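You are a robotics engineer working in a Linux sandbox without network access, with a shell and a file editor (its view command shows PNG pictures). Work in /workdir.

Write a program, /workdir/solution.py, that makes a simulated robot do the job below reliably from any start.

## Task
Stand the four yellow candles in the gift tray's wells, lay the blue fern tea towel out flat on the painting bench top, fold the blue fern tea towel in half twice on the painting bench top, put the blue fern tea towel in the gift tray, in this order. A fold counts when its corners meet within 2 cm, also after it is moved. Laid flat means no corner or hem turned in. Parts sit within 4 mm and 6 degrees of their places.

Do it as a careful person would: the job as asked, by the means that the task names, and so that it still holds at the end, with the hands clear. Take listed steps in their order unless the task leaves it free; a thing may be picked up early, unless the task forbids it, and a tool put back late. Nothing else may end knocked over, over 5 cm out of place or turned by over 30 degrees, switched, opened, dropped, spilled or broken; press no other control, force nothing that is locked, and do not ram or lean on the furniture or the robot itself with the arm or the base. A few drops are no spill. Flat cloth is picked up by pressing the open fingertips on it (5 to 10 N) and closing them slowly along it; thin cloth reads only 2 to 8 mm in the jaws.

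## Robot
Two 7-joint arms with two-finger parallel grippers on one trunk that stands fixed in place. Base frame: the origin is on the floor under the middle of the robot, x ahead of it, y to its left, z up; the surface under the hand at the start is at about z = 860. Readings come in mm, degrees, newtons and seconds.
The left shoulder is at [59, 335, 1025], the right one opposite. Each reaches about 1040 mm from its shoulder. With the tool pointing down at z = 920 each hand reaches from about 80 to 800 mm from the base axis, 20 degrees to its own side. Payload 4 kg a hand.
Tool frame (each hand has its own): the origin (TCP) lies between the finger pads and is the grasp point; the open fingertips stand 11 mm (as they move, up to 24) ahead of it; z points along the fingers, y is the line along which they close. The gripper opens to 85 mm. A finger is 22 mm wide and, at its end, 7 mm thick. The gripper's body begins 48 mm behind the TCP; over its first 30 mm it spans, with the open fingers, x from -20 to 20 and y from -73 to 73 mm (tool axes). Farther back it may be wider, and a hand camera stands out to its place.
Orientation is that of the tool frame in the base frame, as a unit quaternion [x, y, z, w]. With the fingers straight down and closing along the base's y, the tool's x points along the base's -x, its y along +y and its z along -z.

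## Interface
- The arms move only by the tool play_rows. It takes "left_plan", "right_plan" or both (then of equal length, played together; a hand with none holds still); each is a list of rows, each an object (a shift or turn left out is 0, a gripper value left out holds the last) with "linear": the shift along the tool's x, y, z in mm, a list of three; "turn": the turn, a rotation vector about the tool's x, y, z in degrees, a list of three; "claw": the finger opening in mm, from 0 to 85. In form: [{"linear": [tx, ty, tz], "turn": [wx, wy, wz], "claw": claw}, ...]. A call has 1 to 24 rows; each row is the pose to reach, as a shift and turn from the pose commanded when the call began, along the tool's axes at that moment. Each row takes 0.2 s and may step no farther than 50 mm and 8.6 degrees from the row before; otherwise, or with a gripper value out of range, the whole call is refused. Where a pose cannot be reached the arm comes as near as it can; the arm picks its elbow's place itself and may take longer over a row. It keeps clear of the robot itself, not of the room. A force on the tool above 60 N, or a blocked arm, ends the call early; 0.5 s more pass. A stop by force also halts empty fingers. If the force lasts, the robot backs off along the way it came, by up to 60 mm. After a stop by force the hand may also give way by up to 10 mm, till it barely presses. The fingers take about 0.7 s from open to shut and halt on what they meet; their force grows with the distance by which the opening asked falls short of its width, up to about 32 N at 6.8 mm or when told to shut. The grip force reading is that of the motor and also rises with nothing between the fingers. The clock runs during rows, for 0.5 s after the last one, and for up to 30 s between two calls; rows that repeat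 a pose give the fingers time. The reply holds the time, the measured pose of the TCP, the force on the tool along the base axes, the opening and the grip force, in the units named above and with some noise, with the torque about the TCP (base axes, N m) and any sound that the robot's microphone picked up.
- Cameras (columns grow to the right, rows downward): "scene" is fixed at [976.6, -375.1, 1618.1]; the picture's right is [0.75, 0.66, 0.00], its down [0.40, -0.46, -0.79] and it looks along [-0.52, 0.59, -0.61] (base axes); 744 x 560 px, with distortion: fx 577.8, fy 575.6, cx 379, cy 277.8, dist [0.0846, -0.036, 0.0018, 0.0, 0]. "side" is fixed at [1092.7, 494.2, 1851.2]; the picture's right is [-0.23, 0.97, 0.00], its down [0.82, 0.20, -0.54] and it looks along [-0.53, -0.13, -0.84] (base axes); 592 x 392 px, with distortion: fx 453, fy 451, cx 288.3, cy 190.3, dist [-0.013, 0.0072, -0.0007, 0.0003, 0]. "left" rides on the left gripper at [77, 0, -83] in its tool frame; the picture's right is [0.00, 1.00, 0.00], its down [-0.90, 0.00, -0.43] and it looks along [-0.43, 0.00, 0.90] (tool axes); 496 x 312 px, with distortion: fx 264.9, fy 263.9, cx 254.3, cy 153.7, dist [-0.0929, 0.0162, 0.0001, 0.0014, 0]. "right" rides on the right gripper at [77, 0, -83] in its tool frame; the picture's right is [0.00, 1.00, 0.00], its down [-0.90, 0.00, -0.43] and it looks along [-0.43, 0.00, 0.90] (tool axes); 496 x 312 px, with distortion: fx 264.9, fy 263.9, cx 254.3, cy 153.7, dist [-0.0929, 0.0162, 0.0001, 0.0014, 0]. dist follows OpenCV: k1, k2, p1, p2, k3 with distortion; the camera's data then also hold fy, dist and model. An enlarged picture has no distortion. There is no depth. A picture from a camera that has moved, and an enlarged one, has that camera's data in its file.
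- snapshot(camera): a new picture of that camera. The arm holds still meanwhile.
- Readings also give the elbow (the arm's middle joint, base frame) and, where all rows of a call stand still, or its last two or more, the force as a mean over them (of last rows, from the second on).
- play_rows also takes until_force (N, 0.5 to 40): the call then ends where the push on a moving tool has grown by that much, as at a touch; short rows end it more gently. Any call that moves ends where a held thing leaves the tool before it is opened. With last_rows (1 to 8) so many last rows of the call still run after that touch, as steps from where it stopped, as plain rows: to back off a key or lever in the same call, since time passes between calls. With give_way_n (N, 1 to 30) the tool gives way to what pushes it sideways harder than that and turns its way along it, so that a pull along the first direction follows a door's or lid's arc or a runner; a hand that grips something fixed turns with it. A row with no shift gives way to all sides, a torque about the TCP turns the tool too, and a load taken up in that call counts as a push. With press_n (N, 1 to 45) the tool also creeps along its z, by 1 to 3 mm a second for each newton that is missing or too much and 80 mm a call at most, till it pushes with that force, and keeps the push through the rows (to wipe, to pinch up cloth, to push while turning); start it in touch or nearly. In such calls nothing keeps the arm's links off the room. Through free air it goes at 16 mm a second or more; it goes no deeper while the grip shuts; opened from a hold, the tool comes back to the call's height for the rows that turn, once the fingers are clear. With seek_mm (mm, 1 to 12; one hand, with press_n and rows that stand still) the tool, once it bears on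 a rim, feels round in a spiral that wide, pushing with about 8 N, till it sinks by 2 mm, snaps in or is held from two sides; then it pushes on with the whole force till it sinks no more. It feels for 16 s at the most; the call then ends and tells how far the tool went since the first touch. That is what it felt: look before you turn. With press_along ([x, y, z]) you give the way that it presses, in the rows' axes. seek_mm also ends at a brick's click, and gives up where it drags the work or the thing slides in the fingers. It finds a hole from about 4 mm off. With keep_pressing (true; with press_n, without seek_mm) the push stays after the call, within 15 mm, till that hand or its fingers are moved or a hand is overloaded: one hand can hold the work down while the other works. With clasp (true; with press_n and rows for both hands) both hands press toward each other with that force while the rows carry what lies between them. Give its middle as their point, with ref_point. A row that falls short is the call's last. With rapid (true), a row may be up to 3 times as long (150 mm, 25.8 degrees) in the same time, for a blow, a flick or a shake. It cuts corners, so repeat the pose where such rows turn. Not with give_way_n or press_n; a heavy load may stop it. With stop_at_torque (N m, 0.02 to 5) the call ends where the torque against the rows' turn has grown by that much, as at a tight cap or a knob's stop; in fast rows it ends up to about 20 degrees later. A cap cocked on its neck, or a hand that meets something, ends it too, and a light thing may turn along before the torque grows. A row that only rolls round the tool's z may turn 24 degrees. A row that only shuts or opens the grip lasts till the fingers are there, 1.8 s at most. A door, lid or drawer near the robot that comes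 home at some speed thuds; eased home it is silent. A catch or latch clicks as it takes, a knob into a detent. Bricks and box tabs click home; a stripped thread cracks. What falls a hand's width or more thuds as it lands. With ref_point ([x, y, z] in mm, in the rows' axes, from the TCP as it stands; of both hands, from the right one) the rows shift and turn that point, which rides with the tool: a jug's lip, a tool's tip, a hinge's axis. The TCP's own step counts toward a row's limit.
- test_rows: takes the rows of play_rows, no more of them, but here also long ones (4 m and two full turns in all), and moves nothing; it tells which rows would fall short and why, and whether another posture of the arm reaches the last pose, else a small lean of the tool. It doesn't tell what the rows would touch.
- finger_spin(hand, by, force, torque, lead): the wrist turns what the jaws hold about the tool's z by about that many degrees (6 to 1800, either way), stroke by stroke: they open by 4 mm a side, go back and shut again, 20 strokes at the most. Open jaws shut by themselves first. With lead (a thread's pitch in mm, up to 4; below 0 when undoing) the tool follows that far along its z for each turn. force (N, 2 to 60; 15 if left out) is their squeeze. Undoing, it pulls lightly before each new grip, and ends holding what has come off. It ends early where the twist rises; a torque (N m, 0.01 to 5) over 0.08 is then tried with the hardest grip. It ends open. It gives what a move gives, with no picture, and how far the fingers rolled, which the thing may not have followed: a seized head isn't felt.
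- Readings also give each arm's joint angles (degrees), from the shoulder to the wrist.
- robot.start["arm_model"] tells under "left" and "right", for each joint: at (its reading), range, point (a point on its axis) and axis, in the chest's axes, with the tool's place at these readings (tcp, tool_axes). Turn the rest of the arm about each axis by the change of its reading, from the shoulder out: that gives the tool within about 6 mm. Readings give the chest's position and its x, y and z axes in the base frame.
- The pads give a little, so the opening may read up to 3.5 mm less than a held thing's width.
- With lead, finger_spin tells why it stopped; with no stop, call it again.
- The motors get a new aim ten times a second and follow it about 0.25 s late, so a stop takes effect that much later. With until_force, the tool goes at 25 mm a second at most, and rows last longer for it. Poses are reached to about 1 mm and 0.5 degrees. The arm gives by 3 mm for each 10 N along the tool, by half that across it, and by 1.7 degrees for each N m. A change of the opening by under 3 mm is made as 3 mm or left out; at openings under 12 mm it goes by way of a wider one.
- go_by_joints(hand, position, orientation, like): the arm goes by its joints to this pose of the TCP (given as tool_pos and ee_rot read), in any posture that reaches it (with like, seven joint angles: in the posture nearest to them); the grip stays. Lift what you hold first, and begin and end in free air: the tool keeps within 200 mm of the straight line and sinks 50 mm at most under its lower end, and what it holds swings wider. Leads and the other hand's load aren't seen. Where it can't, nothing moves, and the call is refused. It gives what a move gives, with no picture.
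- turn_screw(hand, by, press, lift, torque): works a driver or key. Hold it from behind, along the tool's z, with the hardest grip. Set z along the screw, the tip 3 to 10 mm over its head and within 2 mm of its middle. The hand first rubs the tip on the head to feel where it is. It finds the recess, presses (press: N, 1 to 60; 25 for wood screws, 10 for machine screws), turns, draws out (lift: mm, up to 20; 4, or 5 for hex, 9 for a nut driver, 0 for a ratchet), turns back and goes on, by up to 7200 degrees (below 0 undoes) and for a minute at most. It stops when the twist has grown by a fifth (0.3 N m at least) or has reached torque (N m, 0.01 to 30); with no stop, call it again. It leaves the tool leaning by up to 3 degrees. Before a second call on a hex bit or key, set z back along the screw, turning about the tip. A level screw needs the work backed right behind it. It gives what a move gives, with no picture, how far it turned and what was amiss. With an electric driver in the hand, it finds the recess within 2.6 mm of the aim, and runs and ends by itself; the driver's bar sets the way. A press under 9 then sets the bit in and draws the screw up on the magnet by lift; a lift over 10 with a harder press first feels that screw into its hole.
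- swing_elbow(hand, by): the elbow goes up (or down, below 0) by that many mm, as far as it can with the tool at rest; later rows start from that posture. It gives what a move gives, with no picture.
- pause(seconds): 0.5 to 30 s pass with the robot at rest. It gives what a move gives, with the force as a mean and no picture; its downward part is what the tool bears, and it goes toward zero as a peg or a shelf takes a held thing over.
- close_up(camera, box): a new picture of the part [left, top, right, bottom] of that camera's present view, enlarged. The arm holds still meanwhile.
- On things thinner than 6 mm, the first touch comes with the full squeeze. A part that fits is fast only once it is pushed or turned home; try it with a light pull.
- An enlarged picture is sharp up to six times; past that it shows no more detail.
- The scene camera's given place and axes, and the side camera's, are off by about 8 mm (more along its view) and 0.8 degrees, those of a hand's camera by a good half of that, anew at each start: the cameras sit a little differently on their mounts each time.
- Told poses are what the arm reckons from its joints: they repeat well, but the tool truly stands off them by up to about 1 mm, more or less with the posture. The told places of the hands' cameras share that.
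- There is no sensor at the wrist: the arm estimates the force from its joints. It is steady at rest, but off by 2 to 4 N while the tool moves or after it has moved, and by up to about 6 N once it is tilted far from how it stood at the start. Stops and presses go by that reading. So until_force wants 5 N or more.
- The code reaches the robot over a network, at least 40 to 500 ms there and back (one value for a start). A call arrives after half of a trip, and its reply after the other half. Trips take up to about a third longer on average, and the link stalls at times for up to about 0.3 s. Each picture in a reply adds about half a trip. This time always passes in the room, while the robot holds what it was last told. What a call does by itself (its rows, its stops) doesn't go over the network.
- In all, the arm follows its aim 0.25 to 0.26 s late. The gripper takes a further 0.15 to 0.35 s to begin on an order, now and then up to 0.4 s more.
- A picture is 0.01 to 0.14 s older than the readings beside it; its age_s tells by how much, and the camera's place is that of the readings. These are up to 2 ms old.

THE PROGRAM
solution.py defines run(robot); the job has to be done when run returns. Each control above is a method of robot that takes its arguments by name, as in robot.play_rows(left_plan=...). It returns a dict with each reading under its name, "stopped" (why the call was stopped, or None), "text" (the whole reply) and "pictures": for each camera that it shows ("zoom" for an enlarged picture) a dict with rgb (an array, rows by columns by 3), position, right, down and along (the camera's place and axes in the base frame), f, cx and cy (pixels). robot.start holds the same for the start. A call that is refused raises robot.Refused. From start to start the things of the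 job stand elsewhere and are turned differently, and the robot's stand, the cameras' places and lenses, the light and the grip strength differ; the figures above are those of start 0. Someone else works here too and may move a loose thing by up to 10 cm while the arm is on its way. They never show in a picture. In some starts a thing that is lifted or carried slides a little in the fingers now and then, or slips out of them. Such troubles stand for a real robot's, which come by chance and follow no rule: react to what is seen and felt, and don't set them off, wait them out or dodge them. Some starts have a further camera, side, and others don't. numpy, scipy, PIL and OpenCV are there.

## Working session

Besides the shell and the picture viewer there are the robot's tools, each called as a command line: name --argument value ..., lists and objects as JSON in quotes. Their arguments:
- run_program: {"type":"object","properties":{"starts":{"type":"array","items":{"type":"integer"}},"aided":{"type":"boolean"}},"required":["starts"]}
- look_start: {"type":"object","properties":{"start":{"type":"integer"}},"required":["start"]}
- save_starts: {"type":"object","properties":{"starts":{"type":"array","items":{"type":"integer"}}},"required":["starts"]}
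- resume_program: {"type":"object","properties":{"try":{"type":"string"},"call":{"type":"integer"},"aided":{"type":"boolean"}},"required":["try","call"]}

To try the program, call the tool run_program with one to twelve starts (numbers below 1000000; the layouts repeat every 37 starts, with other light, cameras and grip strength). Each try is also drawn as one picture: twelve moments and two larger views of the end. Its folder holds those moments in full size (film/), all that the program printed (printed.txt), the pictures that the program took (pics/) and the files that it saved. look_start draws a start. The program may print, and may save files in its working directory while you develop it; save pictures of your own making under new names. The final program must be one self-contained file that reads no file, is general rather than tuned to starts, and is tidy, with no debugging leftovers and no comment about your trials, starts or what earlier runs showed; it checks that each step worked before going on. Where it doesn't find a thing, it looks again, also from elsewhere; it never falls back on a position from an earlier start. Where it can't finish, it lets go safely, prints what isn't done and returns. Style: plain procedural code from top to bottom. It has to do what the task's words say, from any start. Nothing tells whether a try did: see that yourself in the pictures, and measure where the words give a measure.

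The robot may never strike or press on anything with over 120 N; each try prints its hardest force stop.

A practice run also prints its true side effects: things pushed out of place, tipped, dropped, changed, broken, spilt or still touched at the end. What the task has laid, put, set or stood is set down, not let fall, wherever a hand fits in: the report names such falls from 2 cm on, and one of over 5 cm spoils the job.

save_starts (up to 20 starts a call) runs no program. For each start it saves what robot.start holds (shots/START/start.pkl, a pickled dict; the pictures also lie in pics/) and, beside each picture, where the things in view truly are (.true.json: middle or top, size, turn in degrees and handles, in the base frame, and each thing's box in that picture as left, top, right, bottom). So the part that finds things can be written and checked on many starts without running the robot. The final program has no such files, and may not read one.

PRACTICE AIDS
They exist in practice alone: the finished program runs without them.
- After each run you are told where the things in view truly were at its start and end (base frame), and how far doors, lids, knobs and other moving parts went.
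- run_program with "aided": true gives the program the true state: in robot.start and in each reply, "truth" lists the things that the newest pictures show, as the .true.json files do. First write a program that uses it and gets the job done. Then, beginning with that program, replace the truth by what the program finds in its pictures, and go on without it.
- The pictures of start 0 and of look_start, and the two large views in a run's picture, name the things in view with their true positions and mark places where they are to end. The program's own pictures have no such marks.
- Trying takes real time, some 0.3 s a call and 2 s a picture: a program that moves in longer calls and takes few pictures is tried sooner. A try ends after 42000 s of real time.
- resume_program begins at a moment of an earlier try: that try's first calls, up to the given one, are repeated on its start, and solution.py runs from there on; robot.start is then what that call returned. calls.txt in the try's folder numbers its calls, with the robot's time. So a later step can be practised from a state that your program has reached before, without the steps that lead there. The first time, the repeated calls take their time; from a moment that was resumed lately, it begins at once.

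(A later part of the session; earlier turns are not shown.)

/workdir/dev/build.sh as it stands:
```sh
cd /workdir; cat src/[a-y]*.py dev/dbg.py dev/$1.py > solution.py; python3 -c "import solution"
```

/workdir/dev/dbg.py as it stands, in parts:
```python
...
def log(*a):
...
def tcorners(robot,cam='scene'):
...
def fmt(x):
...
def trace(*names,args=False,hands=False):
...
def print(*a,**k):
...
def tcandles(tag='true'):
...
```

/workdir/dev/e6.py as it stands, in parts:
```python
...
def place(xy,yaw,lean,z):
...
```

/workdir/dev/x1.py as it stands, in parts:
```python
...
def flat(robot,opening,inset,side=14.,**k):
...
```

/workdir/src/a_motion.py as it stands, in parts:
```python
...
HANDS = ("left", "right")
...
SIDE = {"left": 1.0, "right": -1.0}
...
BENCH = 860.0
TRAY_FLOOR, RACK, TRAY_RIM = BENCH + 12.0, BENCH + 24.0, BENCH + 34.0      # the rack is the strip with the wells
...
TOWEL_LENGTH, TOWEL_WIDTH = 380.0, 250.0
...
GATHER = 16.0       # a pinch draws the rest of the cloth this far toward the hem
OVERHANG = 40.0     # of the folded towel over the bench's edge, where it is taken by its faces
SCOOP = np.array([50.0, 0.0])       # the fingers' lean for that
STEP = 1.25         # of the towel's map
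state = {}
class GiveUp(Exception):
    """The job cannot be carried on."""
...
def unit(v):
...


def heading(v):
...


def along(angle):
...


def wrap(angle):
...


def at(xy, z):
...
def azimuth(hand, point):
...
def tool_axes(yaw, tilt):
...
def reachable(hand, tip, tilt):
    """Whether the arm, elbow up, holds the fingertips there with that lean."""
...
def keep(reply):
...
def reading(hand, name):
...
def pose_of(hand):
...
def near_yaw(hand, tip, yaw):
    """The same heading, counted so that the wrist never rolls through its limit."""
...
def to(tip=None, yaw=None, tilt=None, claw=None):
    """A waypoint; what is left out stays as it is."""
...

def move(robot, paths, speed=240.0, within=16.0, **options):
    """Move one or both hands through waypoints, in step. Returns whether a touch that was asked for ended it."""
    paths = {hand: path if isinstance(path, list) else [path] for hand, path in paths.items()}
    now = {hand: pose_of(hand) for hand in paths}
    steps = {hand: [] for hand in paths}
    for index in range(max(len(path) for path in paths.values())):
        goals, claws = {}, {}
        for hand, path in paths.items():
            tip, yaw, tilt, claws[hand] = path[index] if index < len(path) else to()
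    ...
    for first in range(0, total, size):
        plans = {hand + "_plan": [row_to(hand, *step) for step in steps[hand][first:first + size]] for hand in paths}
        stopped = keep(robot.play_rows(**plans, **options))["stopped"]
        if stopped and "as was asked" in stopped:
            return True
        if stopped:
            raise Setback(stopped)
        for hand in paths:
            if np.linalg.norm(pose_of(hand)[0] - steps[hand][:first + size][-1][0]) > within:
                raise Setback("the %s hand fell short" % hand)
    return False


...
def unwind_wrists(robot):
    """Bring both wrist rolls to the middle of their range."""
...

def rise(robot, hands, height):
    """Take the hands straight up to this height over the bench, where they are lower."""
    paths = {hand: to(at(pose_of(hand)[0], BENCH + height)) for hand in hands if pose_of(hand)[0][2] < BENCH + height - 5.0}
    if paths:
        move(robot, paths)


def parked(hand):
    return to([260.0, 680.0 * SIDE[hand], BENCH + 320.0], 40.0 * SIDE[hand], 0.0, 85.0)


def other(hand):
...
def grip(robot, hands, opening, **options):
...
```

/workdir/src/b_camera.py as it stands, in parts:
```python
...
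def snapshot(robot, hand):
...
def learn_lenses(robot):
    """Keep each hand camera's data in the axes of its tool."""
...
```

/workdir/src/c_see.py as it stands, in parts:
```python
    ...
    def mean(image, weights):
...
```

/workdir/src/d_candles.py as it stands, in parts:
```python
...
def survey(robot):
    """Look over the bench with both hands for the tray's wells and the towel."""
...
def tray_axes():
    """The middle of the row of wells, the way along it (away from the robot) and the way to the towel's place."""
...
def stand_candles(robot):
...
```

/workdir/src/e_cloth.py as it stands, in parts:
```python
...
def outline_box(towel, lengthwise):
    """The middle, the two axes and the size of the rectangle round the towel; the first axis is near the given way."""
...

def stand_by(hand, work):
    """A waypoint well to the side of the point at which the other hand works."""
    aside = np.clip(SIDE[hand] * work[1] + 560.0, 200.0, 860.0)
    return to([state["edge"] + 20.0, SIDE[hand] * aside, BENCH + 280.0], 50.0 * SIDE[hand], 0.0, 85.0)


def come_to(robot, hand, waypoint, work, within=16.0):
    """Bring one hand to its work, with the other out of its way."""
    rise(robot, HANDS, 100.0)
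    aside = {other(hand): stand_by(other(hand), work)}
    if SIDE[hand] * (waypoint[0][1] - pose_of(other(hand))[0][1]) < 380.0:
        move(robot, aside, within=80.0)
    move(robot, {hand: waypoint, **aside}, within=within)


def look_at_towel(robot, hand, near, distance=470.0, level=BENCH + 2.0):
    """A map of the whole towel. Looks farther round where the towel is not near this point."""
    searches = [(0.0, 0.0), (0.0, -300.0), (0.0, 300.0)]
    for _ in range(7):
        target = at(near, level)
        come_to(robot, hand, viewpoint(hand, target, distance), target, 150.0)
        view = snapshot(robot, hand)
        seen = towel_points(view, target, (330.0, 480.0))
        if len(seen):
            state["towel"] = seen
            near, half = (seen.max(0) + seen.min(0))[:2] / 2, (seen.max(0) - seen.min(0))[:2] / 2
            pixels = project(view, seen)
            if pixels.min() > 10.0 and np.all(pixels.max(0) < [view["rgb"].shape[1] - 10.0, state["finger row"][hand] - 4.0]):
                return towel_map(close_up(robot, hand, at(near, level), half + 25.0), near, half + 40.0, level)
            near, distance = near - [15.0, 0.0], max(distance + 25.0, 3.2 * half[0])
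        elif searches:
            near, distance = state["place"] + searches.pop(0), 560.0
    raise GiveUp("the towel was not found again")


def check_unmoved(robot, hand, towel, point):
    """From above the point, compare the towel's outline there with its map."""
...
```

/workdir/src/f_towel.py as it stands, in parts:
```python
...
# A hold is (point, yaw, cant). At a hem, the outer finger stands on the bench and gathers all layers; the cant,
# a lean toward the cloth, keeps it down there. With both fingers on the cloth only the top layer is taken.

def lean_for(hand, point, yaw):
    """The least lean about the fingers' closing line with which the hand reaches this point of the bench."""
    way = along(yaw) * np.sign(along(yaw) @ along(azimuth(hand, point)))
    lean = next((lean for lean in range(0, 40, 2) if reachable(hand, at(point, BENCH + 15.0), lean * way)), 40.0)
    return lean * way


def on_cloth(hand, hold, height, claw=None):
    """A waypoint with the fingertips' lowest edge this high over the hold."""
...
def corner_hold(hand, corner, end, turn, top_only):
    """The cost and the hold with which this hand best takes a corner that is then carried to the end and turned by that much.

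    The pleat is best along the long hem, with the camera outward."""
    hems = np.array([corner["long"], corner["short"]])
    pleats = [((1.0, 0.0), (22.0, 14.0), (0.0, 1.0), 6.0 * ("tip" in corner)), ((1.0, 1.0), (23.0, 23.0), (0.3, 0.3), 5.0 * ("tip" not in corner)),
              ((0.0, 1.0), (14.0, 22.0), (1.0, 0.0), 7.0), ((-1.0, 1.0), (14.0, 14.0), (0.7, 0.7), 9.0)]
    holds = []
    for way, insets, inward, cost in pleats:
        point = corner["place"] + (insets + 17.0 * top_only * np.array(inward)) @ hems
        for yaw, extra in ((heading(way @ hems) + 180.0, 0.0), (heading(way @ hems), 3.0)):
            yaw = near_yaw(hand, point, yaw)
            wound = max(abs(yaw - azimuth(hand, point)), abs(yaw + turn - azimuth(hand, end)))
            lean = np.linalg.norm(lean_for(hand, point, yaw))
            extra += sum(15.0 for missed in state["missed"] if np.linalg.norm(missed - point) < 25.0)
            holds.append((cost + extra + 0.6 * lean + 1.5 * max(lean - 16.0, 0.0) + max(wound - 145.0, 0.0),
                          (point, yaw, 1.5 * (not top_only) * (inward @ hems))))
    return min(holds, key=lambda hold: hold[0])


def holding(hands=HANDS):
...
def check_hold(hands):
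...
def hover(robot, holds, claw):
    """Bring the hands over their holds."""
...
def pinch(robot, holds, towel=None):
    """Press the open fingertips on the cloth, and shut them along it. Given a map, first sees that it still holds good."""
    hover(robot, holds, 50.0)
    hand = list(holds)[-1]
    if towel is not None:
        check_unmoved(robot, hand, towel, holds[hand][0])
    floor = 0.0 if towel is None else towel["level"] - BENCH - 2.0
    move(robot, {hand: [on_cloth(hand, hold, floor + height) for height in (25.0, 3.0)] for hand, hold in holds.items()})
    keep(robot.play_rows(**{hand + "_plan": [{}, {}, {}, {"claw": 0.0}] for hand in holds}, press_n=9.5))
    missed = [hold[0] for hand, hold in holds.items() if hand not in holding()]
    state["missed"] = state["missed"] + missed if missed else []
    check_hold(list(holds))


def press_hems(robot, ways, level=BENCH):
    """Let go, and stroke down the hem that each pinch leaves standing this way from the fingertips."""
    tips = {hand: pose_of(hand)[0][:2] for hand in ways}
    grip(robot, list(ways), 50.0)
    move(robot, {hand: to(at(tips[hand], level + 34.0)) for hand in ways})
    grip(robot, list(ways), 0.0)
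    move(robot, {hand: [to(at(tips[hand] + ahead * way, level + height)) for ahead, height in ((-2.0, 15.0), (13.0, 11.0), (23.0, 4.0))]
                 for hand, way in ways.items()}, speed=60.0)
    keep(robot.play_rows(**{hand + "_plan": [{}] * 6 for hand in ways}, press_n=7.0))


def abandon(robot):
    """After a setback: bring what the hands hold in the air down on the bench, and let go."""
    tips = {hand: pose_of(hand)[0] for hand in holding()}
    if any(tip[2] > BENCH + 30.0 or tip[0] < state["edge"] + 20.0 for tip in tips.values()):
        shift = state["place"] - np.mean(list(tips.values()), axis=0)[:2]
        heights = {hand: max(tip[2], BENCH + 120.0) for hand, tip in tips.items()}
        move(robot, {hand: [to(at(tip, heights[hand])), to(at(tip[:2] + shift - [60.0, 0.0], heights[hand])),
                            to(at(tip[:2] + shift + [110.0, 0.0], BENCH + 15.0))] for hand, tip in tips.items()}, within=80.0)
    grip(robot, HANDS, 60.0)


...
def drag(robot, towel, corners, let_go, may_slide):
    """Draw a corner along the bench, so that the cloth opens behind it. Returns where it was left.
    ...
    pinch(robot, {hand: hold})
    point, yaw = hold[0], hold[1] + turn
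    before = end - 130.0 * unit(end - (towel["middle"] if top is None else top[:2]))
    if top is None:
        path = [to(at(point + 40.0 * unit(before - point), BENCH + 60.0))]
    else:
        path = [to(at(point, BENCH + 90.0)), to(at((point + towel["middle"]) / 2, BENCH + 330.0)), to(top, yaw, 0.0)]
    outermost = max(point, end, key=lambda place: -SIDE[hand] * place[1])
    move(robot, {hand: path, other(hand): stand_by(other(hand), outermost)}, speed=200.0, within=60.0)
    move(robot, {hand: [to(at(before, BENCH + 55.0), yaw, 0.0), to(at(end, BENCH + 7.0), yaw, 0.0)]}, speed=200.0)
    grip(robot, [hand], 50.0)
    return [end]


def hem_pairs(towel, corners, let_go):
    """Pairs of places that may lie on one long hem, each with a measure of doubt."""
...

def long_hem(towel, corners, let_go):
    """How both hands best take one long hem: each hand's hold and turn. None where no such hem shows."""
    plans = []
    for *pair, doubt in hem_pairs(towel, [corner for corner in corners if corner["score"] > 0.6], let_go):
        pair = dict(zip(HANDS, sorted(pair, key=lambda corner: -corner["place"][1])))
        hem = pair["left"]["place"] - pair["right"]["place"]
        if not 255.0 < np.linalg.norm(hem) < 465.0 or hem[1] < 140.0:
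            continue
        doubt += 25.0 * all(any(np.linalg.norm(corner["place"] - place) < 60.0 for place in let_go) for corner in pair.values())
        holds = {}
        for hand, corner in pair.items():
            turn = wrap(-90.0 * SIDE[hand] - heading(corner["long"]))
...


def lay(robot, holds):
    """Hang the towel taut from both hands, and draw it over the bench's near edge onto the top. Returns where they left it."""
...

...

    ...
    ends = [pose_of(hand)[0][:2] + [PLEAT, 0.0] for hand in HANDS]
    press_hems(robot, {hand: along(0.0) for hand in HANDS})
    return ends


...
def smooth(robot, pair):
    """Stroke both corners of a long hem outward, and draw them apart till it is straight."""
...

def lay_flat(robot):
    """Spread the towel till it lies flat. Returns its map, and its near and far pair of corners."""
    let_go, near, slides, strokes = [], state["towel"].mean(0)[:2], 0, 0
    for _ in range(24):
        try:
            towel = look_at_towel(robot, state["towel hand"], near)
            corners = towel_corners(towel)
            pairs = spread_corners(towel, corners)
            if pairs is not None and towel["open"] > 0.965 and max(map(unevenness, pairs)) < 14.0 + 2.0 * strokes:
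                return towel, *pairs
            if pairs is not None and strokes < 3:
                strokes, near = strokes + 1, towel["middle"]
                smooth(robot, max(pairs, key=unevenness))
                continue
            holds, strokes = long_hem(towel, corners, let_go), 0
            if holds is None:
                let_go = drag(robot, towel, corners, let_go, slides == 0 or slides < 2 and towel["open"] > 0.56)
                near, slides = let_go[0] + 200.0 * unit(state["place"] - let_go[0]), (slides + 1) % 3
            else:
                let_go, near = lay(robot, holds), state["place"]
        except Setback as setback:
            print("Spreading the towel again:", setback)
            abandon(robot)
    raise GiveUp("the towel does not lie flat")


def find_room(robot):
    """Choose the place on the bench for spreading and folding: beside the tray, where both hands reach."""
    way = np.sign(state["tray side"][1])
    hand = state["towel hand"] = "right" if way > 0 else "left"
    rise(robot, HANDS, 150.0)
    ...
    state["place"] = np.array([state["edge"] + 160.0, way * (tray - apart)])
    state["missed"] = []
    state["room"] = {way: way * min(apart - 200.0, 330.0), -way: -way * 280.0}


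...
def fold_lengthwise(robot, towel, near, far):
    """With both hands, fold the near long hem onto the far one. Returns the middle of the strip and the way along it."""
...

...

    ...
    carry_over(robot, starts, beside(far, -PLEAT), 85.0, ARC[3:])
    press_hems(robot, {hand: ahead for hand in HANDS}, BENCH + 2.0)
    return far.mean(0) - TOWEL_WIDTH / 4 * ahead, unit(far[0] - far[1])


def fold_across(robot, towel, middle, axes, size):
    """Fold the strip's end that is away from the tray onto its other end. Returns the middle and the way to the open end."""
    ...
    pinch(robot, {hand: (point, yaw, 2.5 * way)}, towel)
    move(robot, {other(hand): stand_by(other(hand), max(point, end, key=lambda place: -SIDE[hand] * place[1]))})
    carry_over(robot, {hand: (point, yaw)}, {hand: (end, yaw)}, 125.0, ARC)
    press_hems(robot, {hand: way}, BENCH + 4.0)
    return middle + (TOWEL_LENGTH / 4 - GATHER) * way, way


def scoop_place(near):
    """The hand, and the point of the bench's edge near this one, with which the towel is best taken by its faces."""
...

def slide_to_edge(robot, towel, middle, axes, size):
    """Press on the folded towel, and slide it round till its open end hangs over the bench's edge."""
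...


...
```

```bash
cd /workdir && cp -r src /tmp/src_ctx5 && python3 - <<'EOF'
import re
def sub(f,a,b,n=1):
    s=open(f).read(); assert s.count(a)>=1,(f,a[:50]); open(f,'w').write(s.replace(a,b) if n==0 else s.replace(a,b,n))
def cut(f,start,end,new):
    s=open(f).read(); i=s.index(start); j=s.index(end,i) if end else len(s); open(f,'w').write(s[:i]+new+s[j:])
A,E,F='src/a_motion.py','src/e_cloth.py','src/f_towel.py'
sub(A,'OVERHANG = 40.0 ','OVERHANG = 36.0 ')
sub(A,'''def rise(robot''','''def untwist(robot, hand):
    """Where a raised arm has twisted itself, take it back to its plain posture, elbow up."""
    joints, (tip, yaw, _) = reading(hand, "joint angles"), pose_of(hand)
    if (abs(joints[0]) > 120.0 or abs(joints[2]) > 60.0) and tip[2] > BENCH + 200.0:
        like = [-SIDE[hand] * azimuth(hand, tip), 25.0, 0.0, 70.0, 0.0, 85.0, SIDE[hand] * (azimuth(hand, tip) - yaw)]
        try:
            keep(robot.go_by_joints(hand=hand, position=reading(hand, "tool_pos").tolist(),
                                    orientation=reading(hand, "ee_rot").tolist(), like=like))
        except robot.Refused:
            pass


def rise(robot''')
sub(A,'return to([260.0, 680.0 * SIDE[hand], BENCH + 320.0]','return to([330.0, 680.0 * SIDE[hand], BENCH + 320.0]')
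sub(A,'''            if np.linalg.norm(pose_of(hand)[0] - steps[hand][:first + size][-1][0]) > within:
''','''            if np.linalg.norm(pose_of(hand)[0] - steps[hand][:first + size][-1][0]) > (within if hand != idle else 90.0):
''')
sub(A,'def move(robot, paths, speed=240.0, within=16.0, **options):','def move(robot, paths, speed=240.0, within=16.0, idle=None, **options):')
cut(E,'def stand_by','def look_at_towel','''def stand_by(hand, work):
    """A waypoint well to the side of the point at which the other hand works."""
    aside = np.clip(SIDE[hand] * work[1] + 560.0, 200.0, 860.0)
    return to([480.0, SIDE[hand] * aside, BENCH + 280.0], 50.0 * SIDE[hand], 0.0, 85.0)


def come_to(robot, hand, waypoint, work, within=16.0):
    """Bring one hand to its work, with the other out of its way."""
    rise(robot, HANDS, 100.0)
    idle = other(hand)
    if SIDE[hand] * (waypoint[0][1] - pose_of(idle)[0][1]) < 380.0:
        move(robot, {idle: stand_by(idle, work)}, idle=idle)
    move(robot, {hand: waypoint, idle: stand_by(idle, work)}, within=within, idle=idle)
    for arm in HANDS:
        untwist(robot, arm)


''')
sub(F,'for missed in state["missed"] if np.linalg.norm(missed - point) < 25.0','for tried in state["tried"] if np.linalg.norm(tried - point) < 25.0')
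sub(F,'''    hover(robot, holds, 50.0)
    hand = list''','''    state["tried"] += [hold[0] for hold in holds.values()]
    hover(robot, holds, 50.0)
    hand = list''')
sub(F,'''    missed = [hold[0] for hand, hold in holds.items() if hand not in holding()]
    state["missed"] = state["missed"] + missed if missed else []
''','')
cut(F,'def press_hems','def abandon','''def iron(robot, lines, level, strokes=FLATTEN):
    """With the fingertips a little apart, stroke a hem down along each hand's line (a point and a way), and press it."""
    move(robot, {hand: [to(at(pose_of(hand)[0], level + 36.0))]
                 + [to(at(point + ahead * way, level + height), claw=16.0) for ahead, height in strokes]
                 for hand, (point, way) in lines.items()}, speed=70.0)
    keep(robot.play_rows(**{hand + "_plan": [{}] * 5 for hand in lines}, press_n=8.0))


def let_go_of_hem(robot, way, level):
    """Open both hands, and iron out the pleats that they leave. The hem lies this way from the fingertips."""
    lines = {hand: (pose_of(hand)[0][:2] + [0.0, 5.0 * SIDE[hand]], way) for hand in HANDS}
    grip(robot, HANDS, 50.0)
    iron(robot, lines, level, UNROLL + FLATTEN)


''')
sub(F,'''only the top layer is taken.

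''','''only the top layer is taken.

# Strokes over a pleat: each point's distance ahead of where the pinch let go, and its height.
UNROLL = ((-38.0, 36.0), (-38.0, 9.0), (-3.0, 9.0), (10.0, 6.0), (10.0, 36.0))
FLATTEN = ((-16.0, 36.0), (-16.0, 9.0), (6.0, 6.0), (18.0, 3.0))


''')
sub(F,'stand_by(other(hand), outermost)}, speed=200.0, within=60.0)','stand_by(other(hand), outermost)}, speed=200.0, within=60.0, idle=other(hand))')
sub(F,'''def long_hem(''','''def ferns_between(towel, first, second):
    """The white area, in square mm, along the line from one corner to the other. A long hem that lies on top has none."""
    hem = second["place"] - first["place"]
    inward = along(heading(hem) + 90.0)
    offsets = towel["points"][towel["white"]] - first["place"]
    u, v = offsets @ unit(hem), offsets @ inward * np.sign(inward @ (first["short"] + second["short"]))
    return np.sum((u > 45.0) & (u < np.linalg.norm(hem) - 45.0) & (v > 0.0) & (v < 16.0)) * STEP ** 2


def long_hem(''')
sub(F,'''        holds = {}
        for hand, corner in pair.items():''','''        doubt += np.clip(0.05 * (ferns_between(towel, *pair.values()) - 120.0), 0.0, 40.0)
        holds = {}
        for hand, corner in pair.items():''')
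sub(F,'    press_hems(robot, {hand: along(0.0) for hand in HANDS})\n','    let_go_of_hem(robot, along(0.0), BENCH + 2.0)\n')
cut(F,'def lay_flat','def find_room','''def lay_flat(robot):
    """Spread the towel till it lies flat. Returns its map, and its near and far pair of corners."""
    let_go, near, hoped = [], state["towel"].mean(0)[:2], 0.0
    slides = strokes = stalls = 0
    for _ in range(36):
        try:
            towel = look_at_towel(robot, state["towel hand"], near)
            corners = towel_corners(towel)
            pairs = spread_corners(towel, corners)
            if pairs is not None and towel["open"] > 0.965 and max(map(unevenness, pairs)) < 14.0 + 2.0 * strokes:
                return towel, *pairs
            if pairs is not None and strokes < 3:
                strokes, near = strokes + 1, towel["middle"]
                smooth(robot, max(pairs, key=unevenness))
                continue
            stalls, strokes, hoped = stalls + (towel["open"] < hoped), 0, 0.0
            holds = long_hem(towel, corners, let_go) if stalls < 2 else None
            if holds is None:
                let_go = drag(robot, towel, corners, let_go, stalls < 2 and (slides == 0 or slides < 2 and towel["open"] > 0.56))
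                near, slides, stalls = let_go[0] + 200.0 * unit(state["place"] - let_go[0]), (slides + 1) % 3, 0
            else:
                let_go, near, hoped = lay(robot, holds), state["place"], min(towel["open"] + 0.04, 0.93)
            state["tried"] = []
        except Setback as setback:
            print("Spreading the towel again:", setback)
            abandon(robot)
    raise GiveUp("the towel does not lie flat")


''')
sub(F,'    state["missed"] = []\n','    state["tried"] = []\n')
sub(F,'    press_hems(robot, {hand: ahead for hand in HANDS}, BENCH + 2.0)\n','    let_go_of_hem(robot, ahead, BENCH + 2.0)\n')
sub(F,'''key=lambda place: -SIDE[hand] * place[1]))})
    carry_over''','''key=lambda place: -SIDE[hand] * place[1]))}, idle=other(hand))
    carry_over''')
sub(F,'''    press_hems(robot, {hand: way}, BENCH + 4.0)
''','''    grip(robot, [hand], 50.0)
    iron(robot, {hand: (end, way)}, BENCH + 5.0, UNROLL + FLATTEN)
    for side in (-1.0, 1.0):
        iron(robot, {hand: (end + side * (TOWEL_WIDTH / 4 - 13.0) * axes[1] * np.sign(axes[1, 0]), way)}, BENCH + 5.0)
''')
cut(F,'def slide_to_edge','',r'''def slide_to_edge(robot, towel, point, way):
    """Press on this point of the folded towel, and slide it round till its open end, that way, hangs over the bench's edge."""
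    hand, end = scoop_place(point)
    turn = wrap(180.0 - heading(way))
    yaw = min((near_yaw(hand, point, heading(side * way)) for side in (1.0, -1.0)),
              key=lambda yaw: max(abs(yaw - azimuth(hand, point)), abs(yaw + turn - azimuth(hand, end))))
    hover(robot, {hand: (point, yaw, 0.0)}, 85.0)
    check_unmoved(robot, hand, towel, point)
    move(robot, {hand: [on_cloth(hand, (point, yaw, 0.0), height) for height in (20.0, -5.0)]})
    keep(robot.play_rows(**{hand + "_plan": [{}] * 4}, press_n=5.0))
    level, stop = pose_of(hand)[0][2], end + [INSET, 0.0]
    move(robot, {hand: [to(at(point + 0.6 * (stop - point), level), yaw + turn, 0.0), to(at(stop, level))]}, speed=70.0, within=30.0, press_n=5.0)
    return end + [60.0, 0.0], along(180.0)


def scoop(robot, hand, point):
    """Pass one finger under the end that hangs over the edge at this point, raise it, and shut the other on it."""
    yaw = min((90.0, -90.0), key=lambda yaw: abs(wrap(yaw - azimuth(hand, point))))
    fingers = tool_axes(yaw, SCOOP)[:, 2]
    upward = np.array([-fingers[2], 0.0, fingers[0]])

    def lower_tip(back, height, claw):
        return to(at(point - [back, 0.0], BENCH + height) + 13.0 * (claw / 85.0) ** 3 * fingers + claw / 2 * upward, yaw, SCOOP, claw)

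    come_to(robot, hand, lower_tip(75.0, 90.0, 85.0), point)
    move(robot, {hand: [lower_tip(65.0, -46.0, 85.0), lower_tip(25.0, -46.0, 85.0)]}, speed=150.0)
    move(robot, {hand: [lower_tip(3.0, -46.0, 85.0), *(lower_tip(3.0, -2.0, claw) for claw in (85.0, 70.0, 55.0, 40.0, 24.0))]}, speed=50.0)
    grip(robot, [hand], 0.0)
    check_hold([hand])
    move(robot, {hand: [to(at(point + [15.0, 0.0], BENCH + 70.0)), to(at(point + [70.0, 0.0], BENCH + 170.0), yaw, SCOOP / 2),
                        to(at(point + [120.0, 0.0], BENCH + 260.0), yaw, 0.0)]}, speed=150.0)
    check_hold([hand])
    return yaw


def put_in_tray(robot, hand, yaw):
    """Draw the hanging towel over the tray's far rim into its place. Returns that place and the way to the open end."""
    wells, row, _ = tray_axes()
    move(robot, {hand: to(at(wells[:2] + 190.0 * row[:2] + 70.0 * along(yaw), BENCH + 270.0), yaw + heading(row), 0.0)}, speed=150.0)
    found = find_wells(snapshot(robot, hand), wells, 200.0)
    if found is not None and np.linalg.norm(found[0].mean(0) - wells) > 12.0:
        state["wells"] = found[0]
    wells, row, across = tray_axes()
    goal, row, yaw = (wells + 120.0 * across)[:2], row[:2], yaw + heading(row)
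    end = goal - (TOWEL_LENGTH / 4 - OVERHANG - 6.0) * row
    lean = next((lean for lean in (40.0, 30.0, 20.0) if reachable(hand, at(end, TRAY_FLOOR), lean * row)), 10.0)
    move(robot, {hand: to(at(goal + 165.0 * row, BENCH + 250.0), yaw, 0.0)}, speed=150.0)
    check_hold([hand])
    move(robot, {hand: [to(at(goal + ahead * row, BENCH + height), yaw, 0.0) for ahead, height in ((165.0, 185.0), (110.0, 140.0))]
                 + [to(at(end + ahead * row, TRAY_FLOOR + height), yaw, lean * row) for ahead, height in ((90.0, 70.0), (30.0, 32.0), (0.0, 14.0))]}, speed=100.0)
    grip(robot, [hand], 20.0)
    move(robot, {hand: [to(at(end - 32.0 * row, TRAY_FLOOR + 45.0)), to(at(end - 40.0 * row, BENCH + 120.0), yaw, 0.0)]}, speed=100.0)
    return goal, -row


def well_folded(towel, size, length):
    """Whether the towel's outline is that of a neat strip or packet of this length."""
    full = towel["open"] * TOWEL_LENGTH * TOWEL_WIDTH / (size[0] * size[1])
    return length - 22.0 < size[0] < length + 18.0 and abs(size[1] - TOWEL_WIDTH / 2) < 14.0 and full > 0.88


def pack_towel(robot):
    """Spread the towel, fold it twice and put it in the tray. What it looks like after each step decides the next one."""
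    stage = "loose"
    for _ in range(24):
        try:
            if stage == "loose":
                (near, way), stage = fold_lengthwise(robot, *lay_flat(robot)), "strip"
            towel = look_at_towel(robot, state["towel hand"], near, *((400.0, BENCH + 3.0) if stage == "strip" else (300.0, BENCH + 5.0)))
            near, axes, size = outline_box(towel, way)
            point = near + (TOWEL_LENGTH / 2 - size[0] / 2 - OVERHANG - INSET) * axes[0]
            if not well_folded(towel, size, {"strip": TOWEL_LENGTH, "packet": TOWEL_LENGTH / 2, "slid": min(size[0], TOWEL_LENGTH / 2)}[stage]):
                stage = "loose"
            elif stage == "strip":
                (near, way), stage = fold_across(robot, towel, near, axes, size), "packet"
            elif stage == "packet" or abs(point[0] - INSET - state["edge"]) > 6.0 or abs(axes[0, 1]) > 0.12:
                (near, way), stage = slide_to_edge(robot, towel, point, axes[0]), "slid"
            else:
                hand = scoop_place(point)[0]
                near, way = put_in_tray(robot, hand, scoop(robot, hand, np.array([state["edge"], point[1]])))
                towel = look_at_towel(robot, hand, near, 330.0, TRAY_FLOOR + 6.0)
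                outline_box(towel, way)
                return
        except Setback as setback:
            print("Taking up the towel again:", setback)
            abandon(robot)
    raise GiveUp("the towel is not folded and in the tray")


def run(robot):
    keep(robot.start)
    learn_lenses(robot)
    try:
        unwind_wrists(robot)
        survey(robot)
        stand_candles(robot)
        find_room(robot)
        pack_towel(robot)
    except (GiveUp, Setback) as trouble:
        print("Not done:", trouble)
''')
sub(A,'SCOOP = np','INSET = 13.0        # from that edge to the fingers that slide it there\nSCOOP = np')
EOF
cat > dev/e10.py <<'EOF'
trace('mounting_error','outline_box','corner_near','well_folded','find_candle','scoop_place')
def gs(tag,hs): log(tag,*['%s z%.0f gap %.1f gf %.0f F%s'%(h[0],pose_of(h)[0][2]-860,reading(h,'finger_gap'),reading(h,'grasp_force'),reading(h,'force').round().astype(int).tolist()) for h in hs])
_pinch=pinch
def pinch(robot,holds,*a):
    log('pinch',fmt({h:v[:2] for h,v in holds.items()}))
    try: _pinch(robot,holds,*a)
    finally: gs('  shut',holds)
_look=look_at_towel
def look_at_towel(robot,hand,near,*a,**k):
    t=_look(robot,hand,near,*a,**k)
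    log('SEE area %.3f'%t['open'],hand,fmt(state['error'][hand]),'level',t['level']); q=tcorners(robot,None)
    if t['open']<.3 and t['level']>863: log('  spread %.0f'%max(np.linalg.norm(a-b) for a,b in combinations(q,2)))
    elif t['level']>862.5: log('  pairs %.0f %.0f'%(np.linalg.norm(q[0]-q[1]),np.linalg.norm(q[2]-q[3])))
    return t
_tc=towel_corners
def towel_corners(t):
    r=_tc(t); log('  seen',[(c['place'].round().astype(int).tolist(),round(c['score'],2)) for c in r if c['score']>.45]); return r
def mark(*names):
    for n in names:
        def mk(n,f):
            def w(*a,**k): log('DO',n); return f(*a,**k)
            return w
        globals()[n]=mk(n,globals()[n])
mark('smooth','lay','drag','fold_lengthwise','fold_across','slide_to_edge','scoop','put_in_tray','stand_up','put_in_well')
_mv=move
def move(robot,paths,*a,**k):
    r=_mv(robot,paths,*a,**k)
    if 'until_force' in k and len(paths)==2: gs('  taut %s W %.0f'%(r,pose_of('left')[0][1]-pose_of('right')[0][1]),HANDS)
    if k.get('within')==60. and len(list(paths.values())[0])==3: log('  lifted')
    if k.get('speed')==50.: gs('  under',paths)
    return r
_ut=untwist
def untwist(robot,hand):
    j=reading(hand,'joint angles'); _ut(robot,hand)
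    if abs(j[0])>120 or abs(j[2])>60: log('untwist',hand,fmt(j),fmt(reading(hand,'joint angles')))
_fr=find_room
def find_room(robot):
    tcandles(); _fr(robot); log('room',fmt(state['place']))
_fw=find_wells
def find_wells(v,n,*a):
    r=_fw(v,n,*a)
    if a==(200.,): log('  wells',None if r is None else fmt(r[0].mean(0)-state['wells'].mean(0)))
    return r
_sc=scoop
def scoop(robot,hand,p):
    y=_sc(robot,hand,p); gs('  hanging',[hand]); return y
LOOKS=13
_spc=spread_corners
def spread_corners(*a):
    r=_spc(*a); state['n']=state.get('n',0)+1
    if r is None and state['n']>=LOOKS: raise GiveUp('enough')
    return r
EOF
sh dev/build.sh e10 && echo ok
```

```text
ok
```

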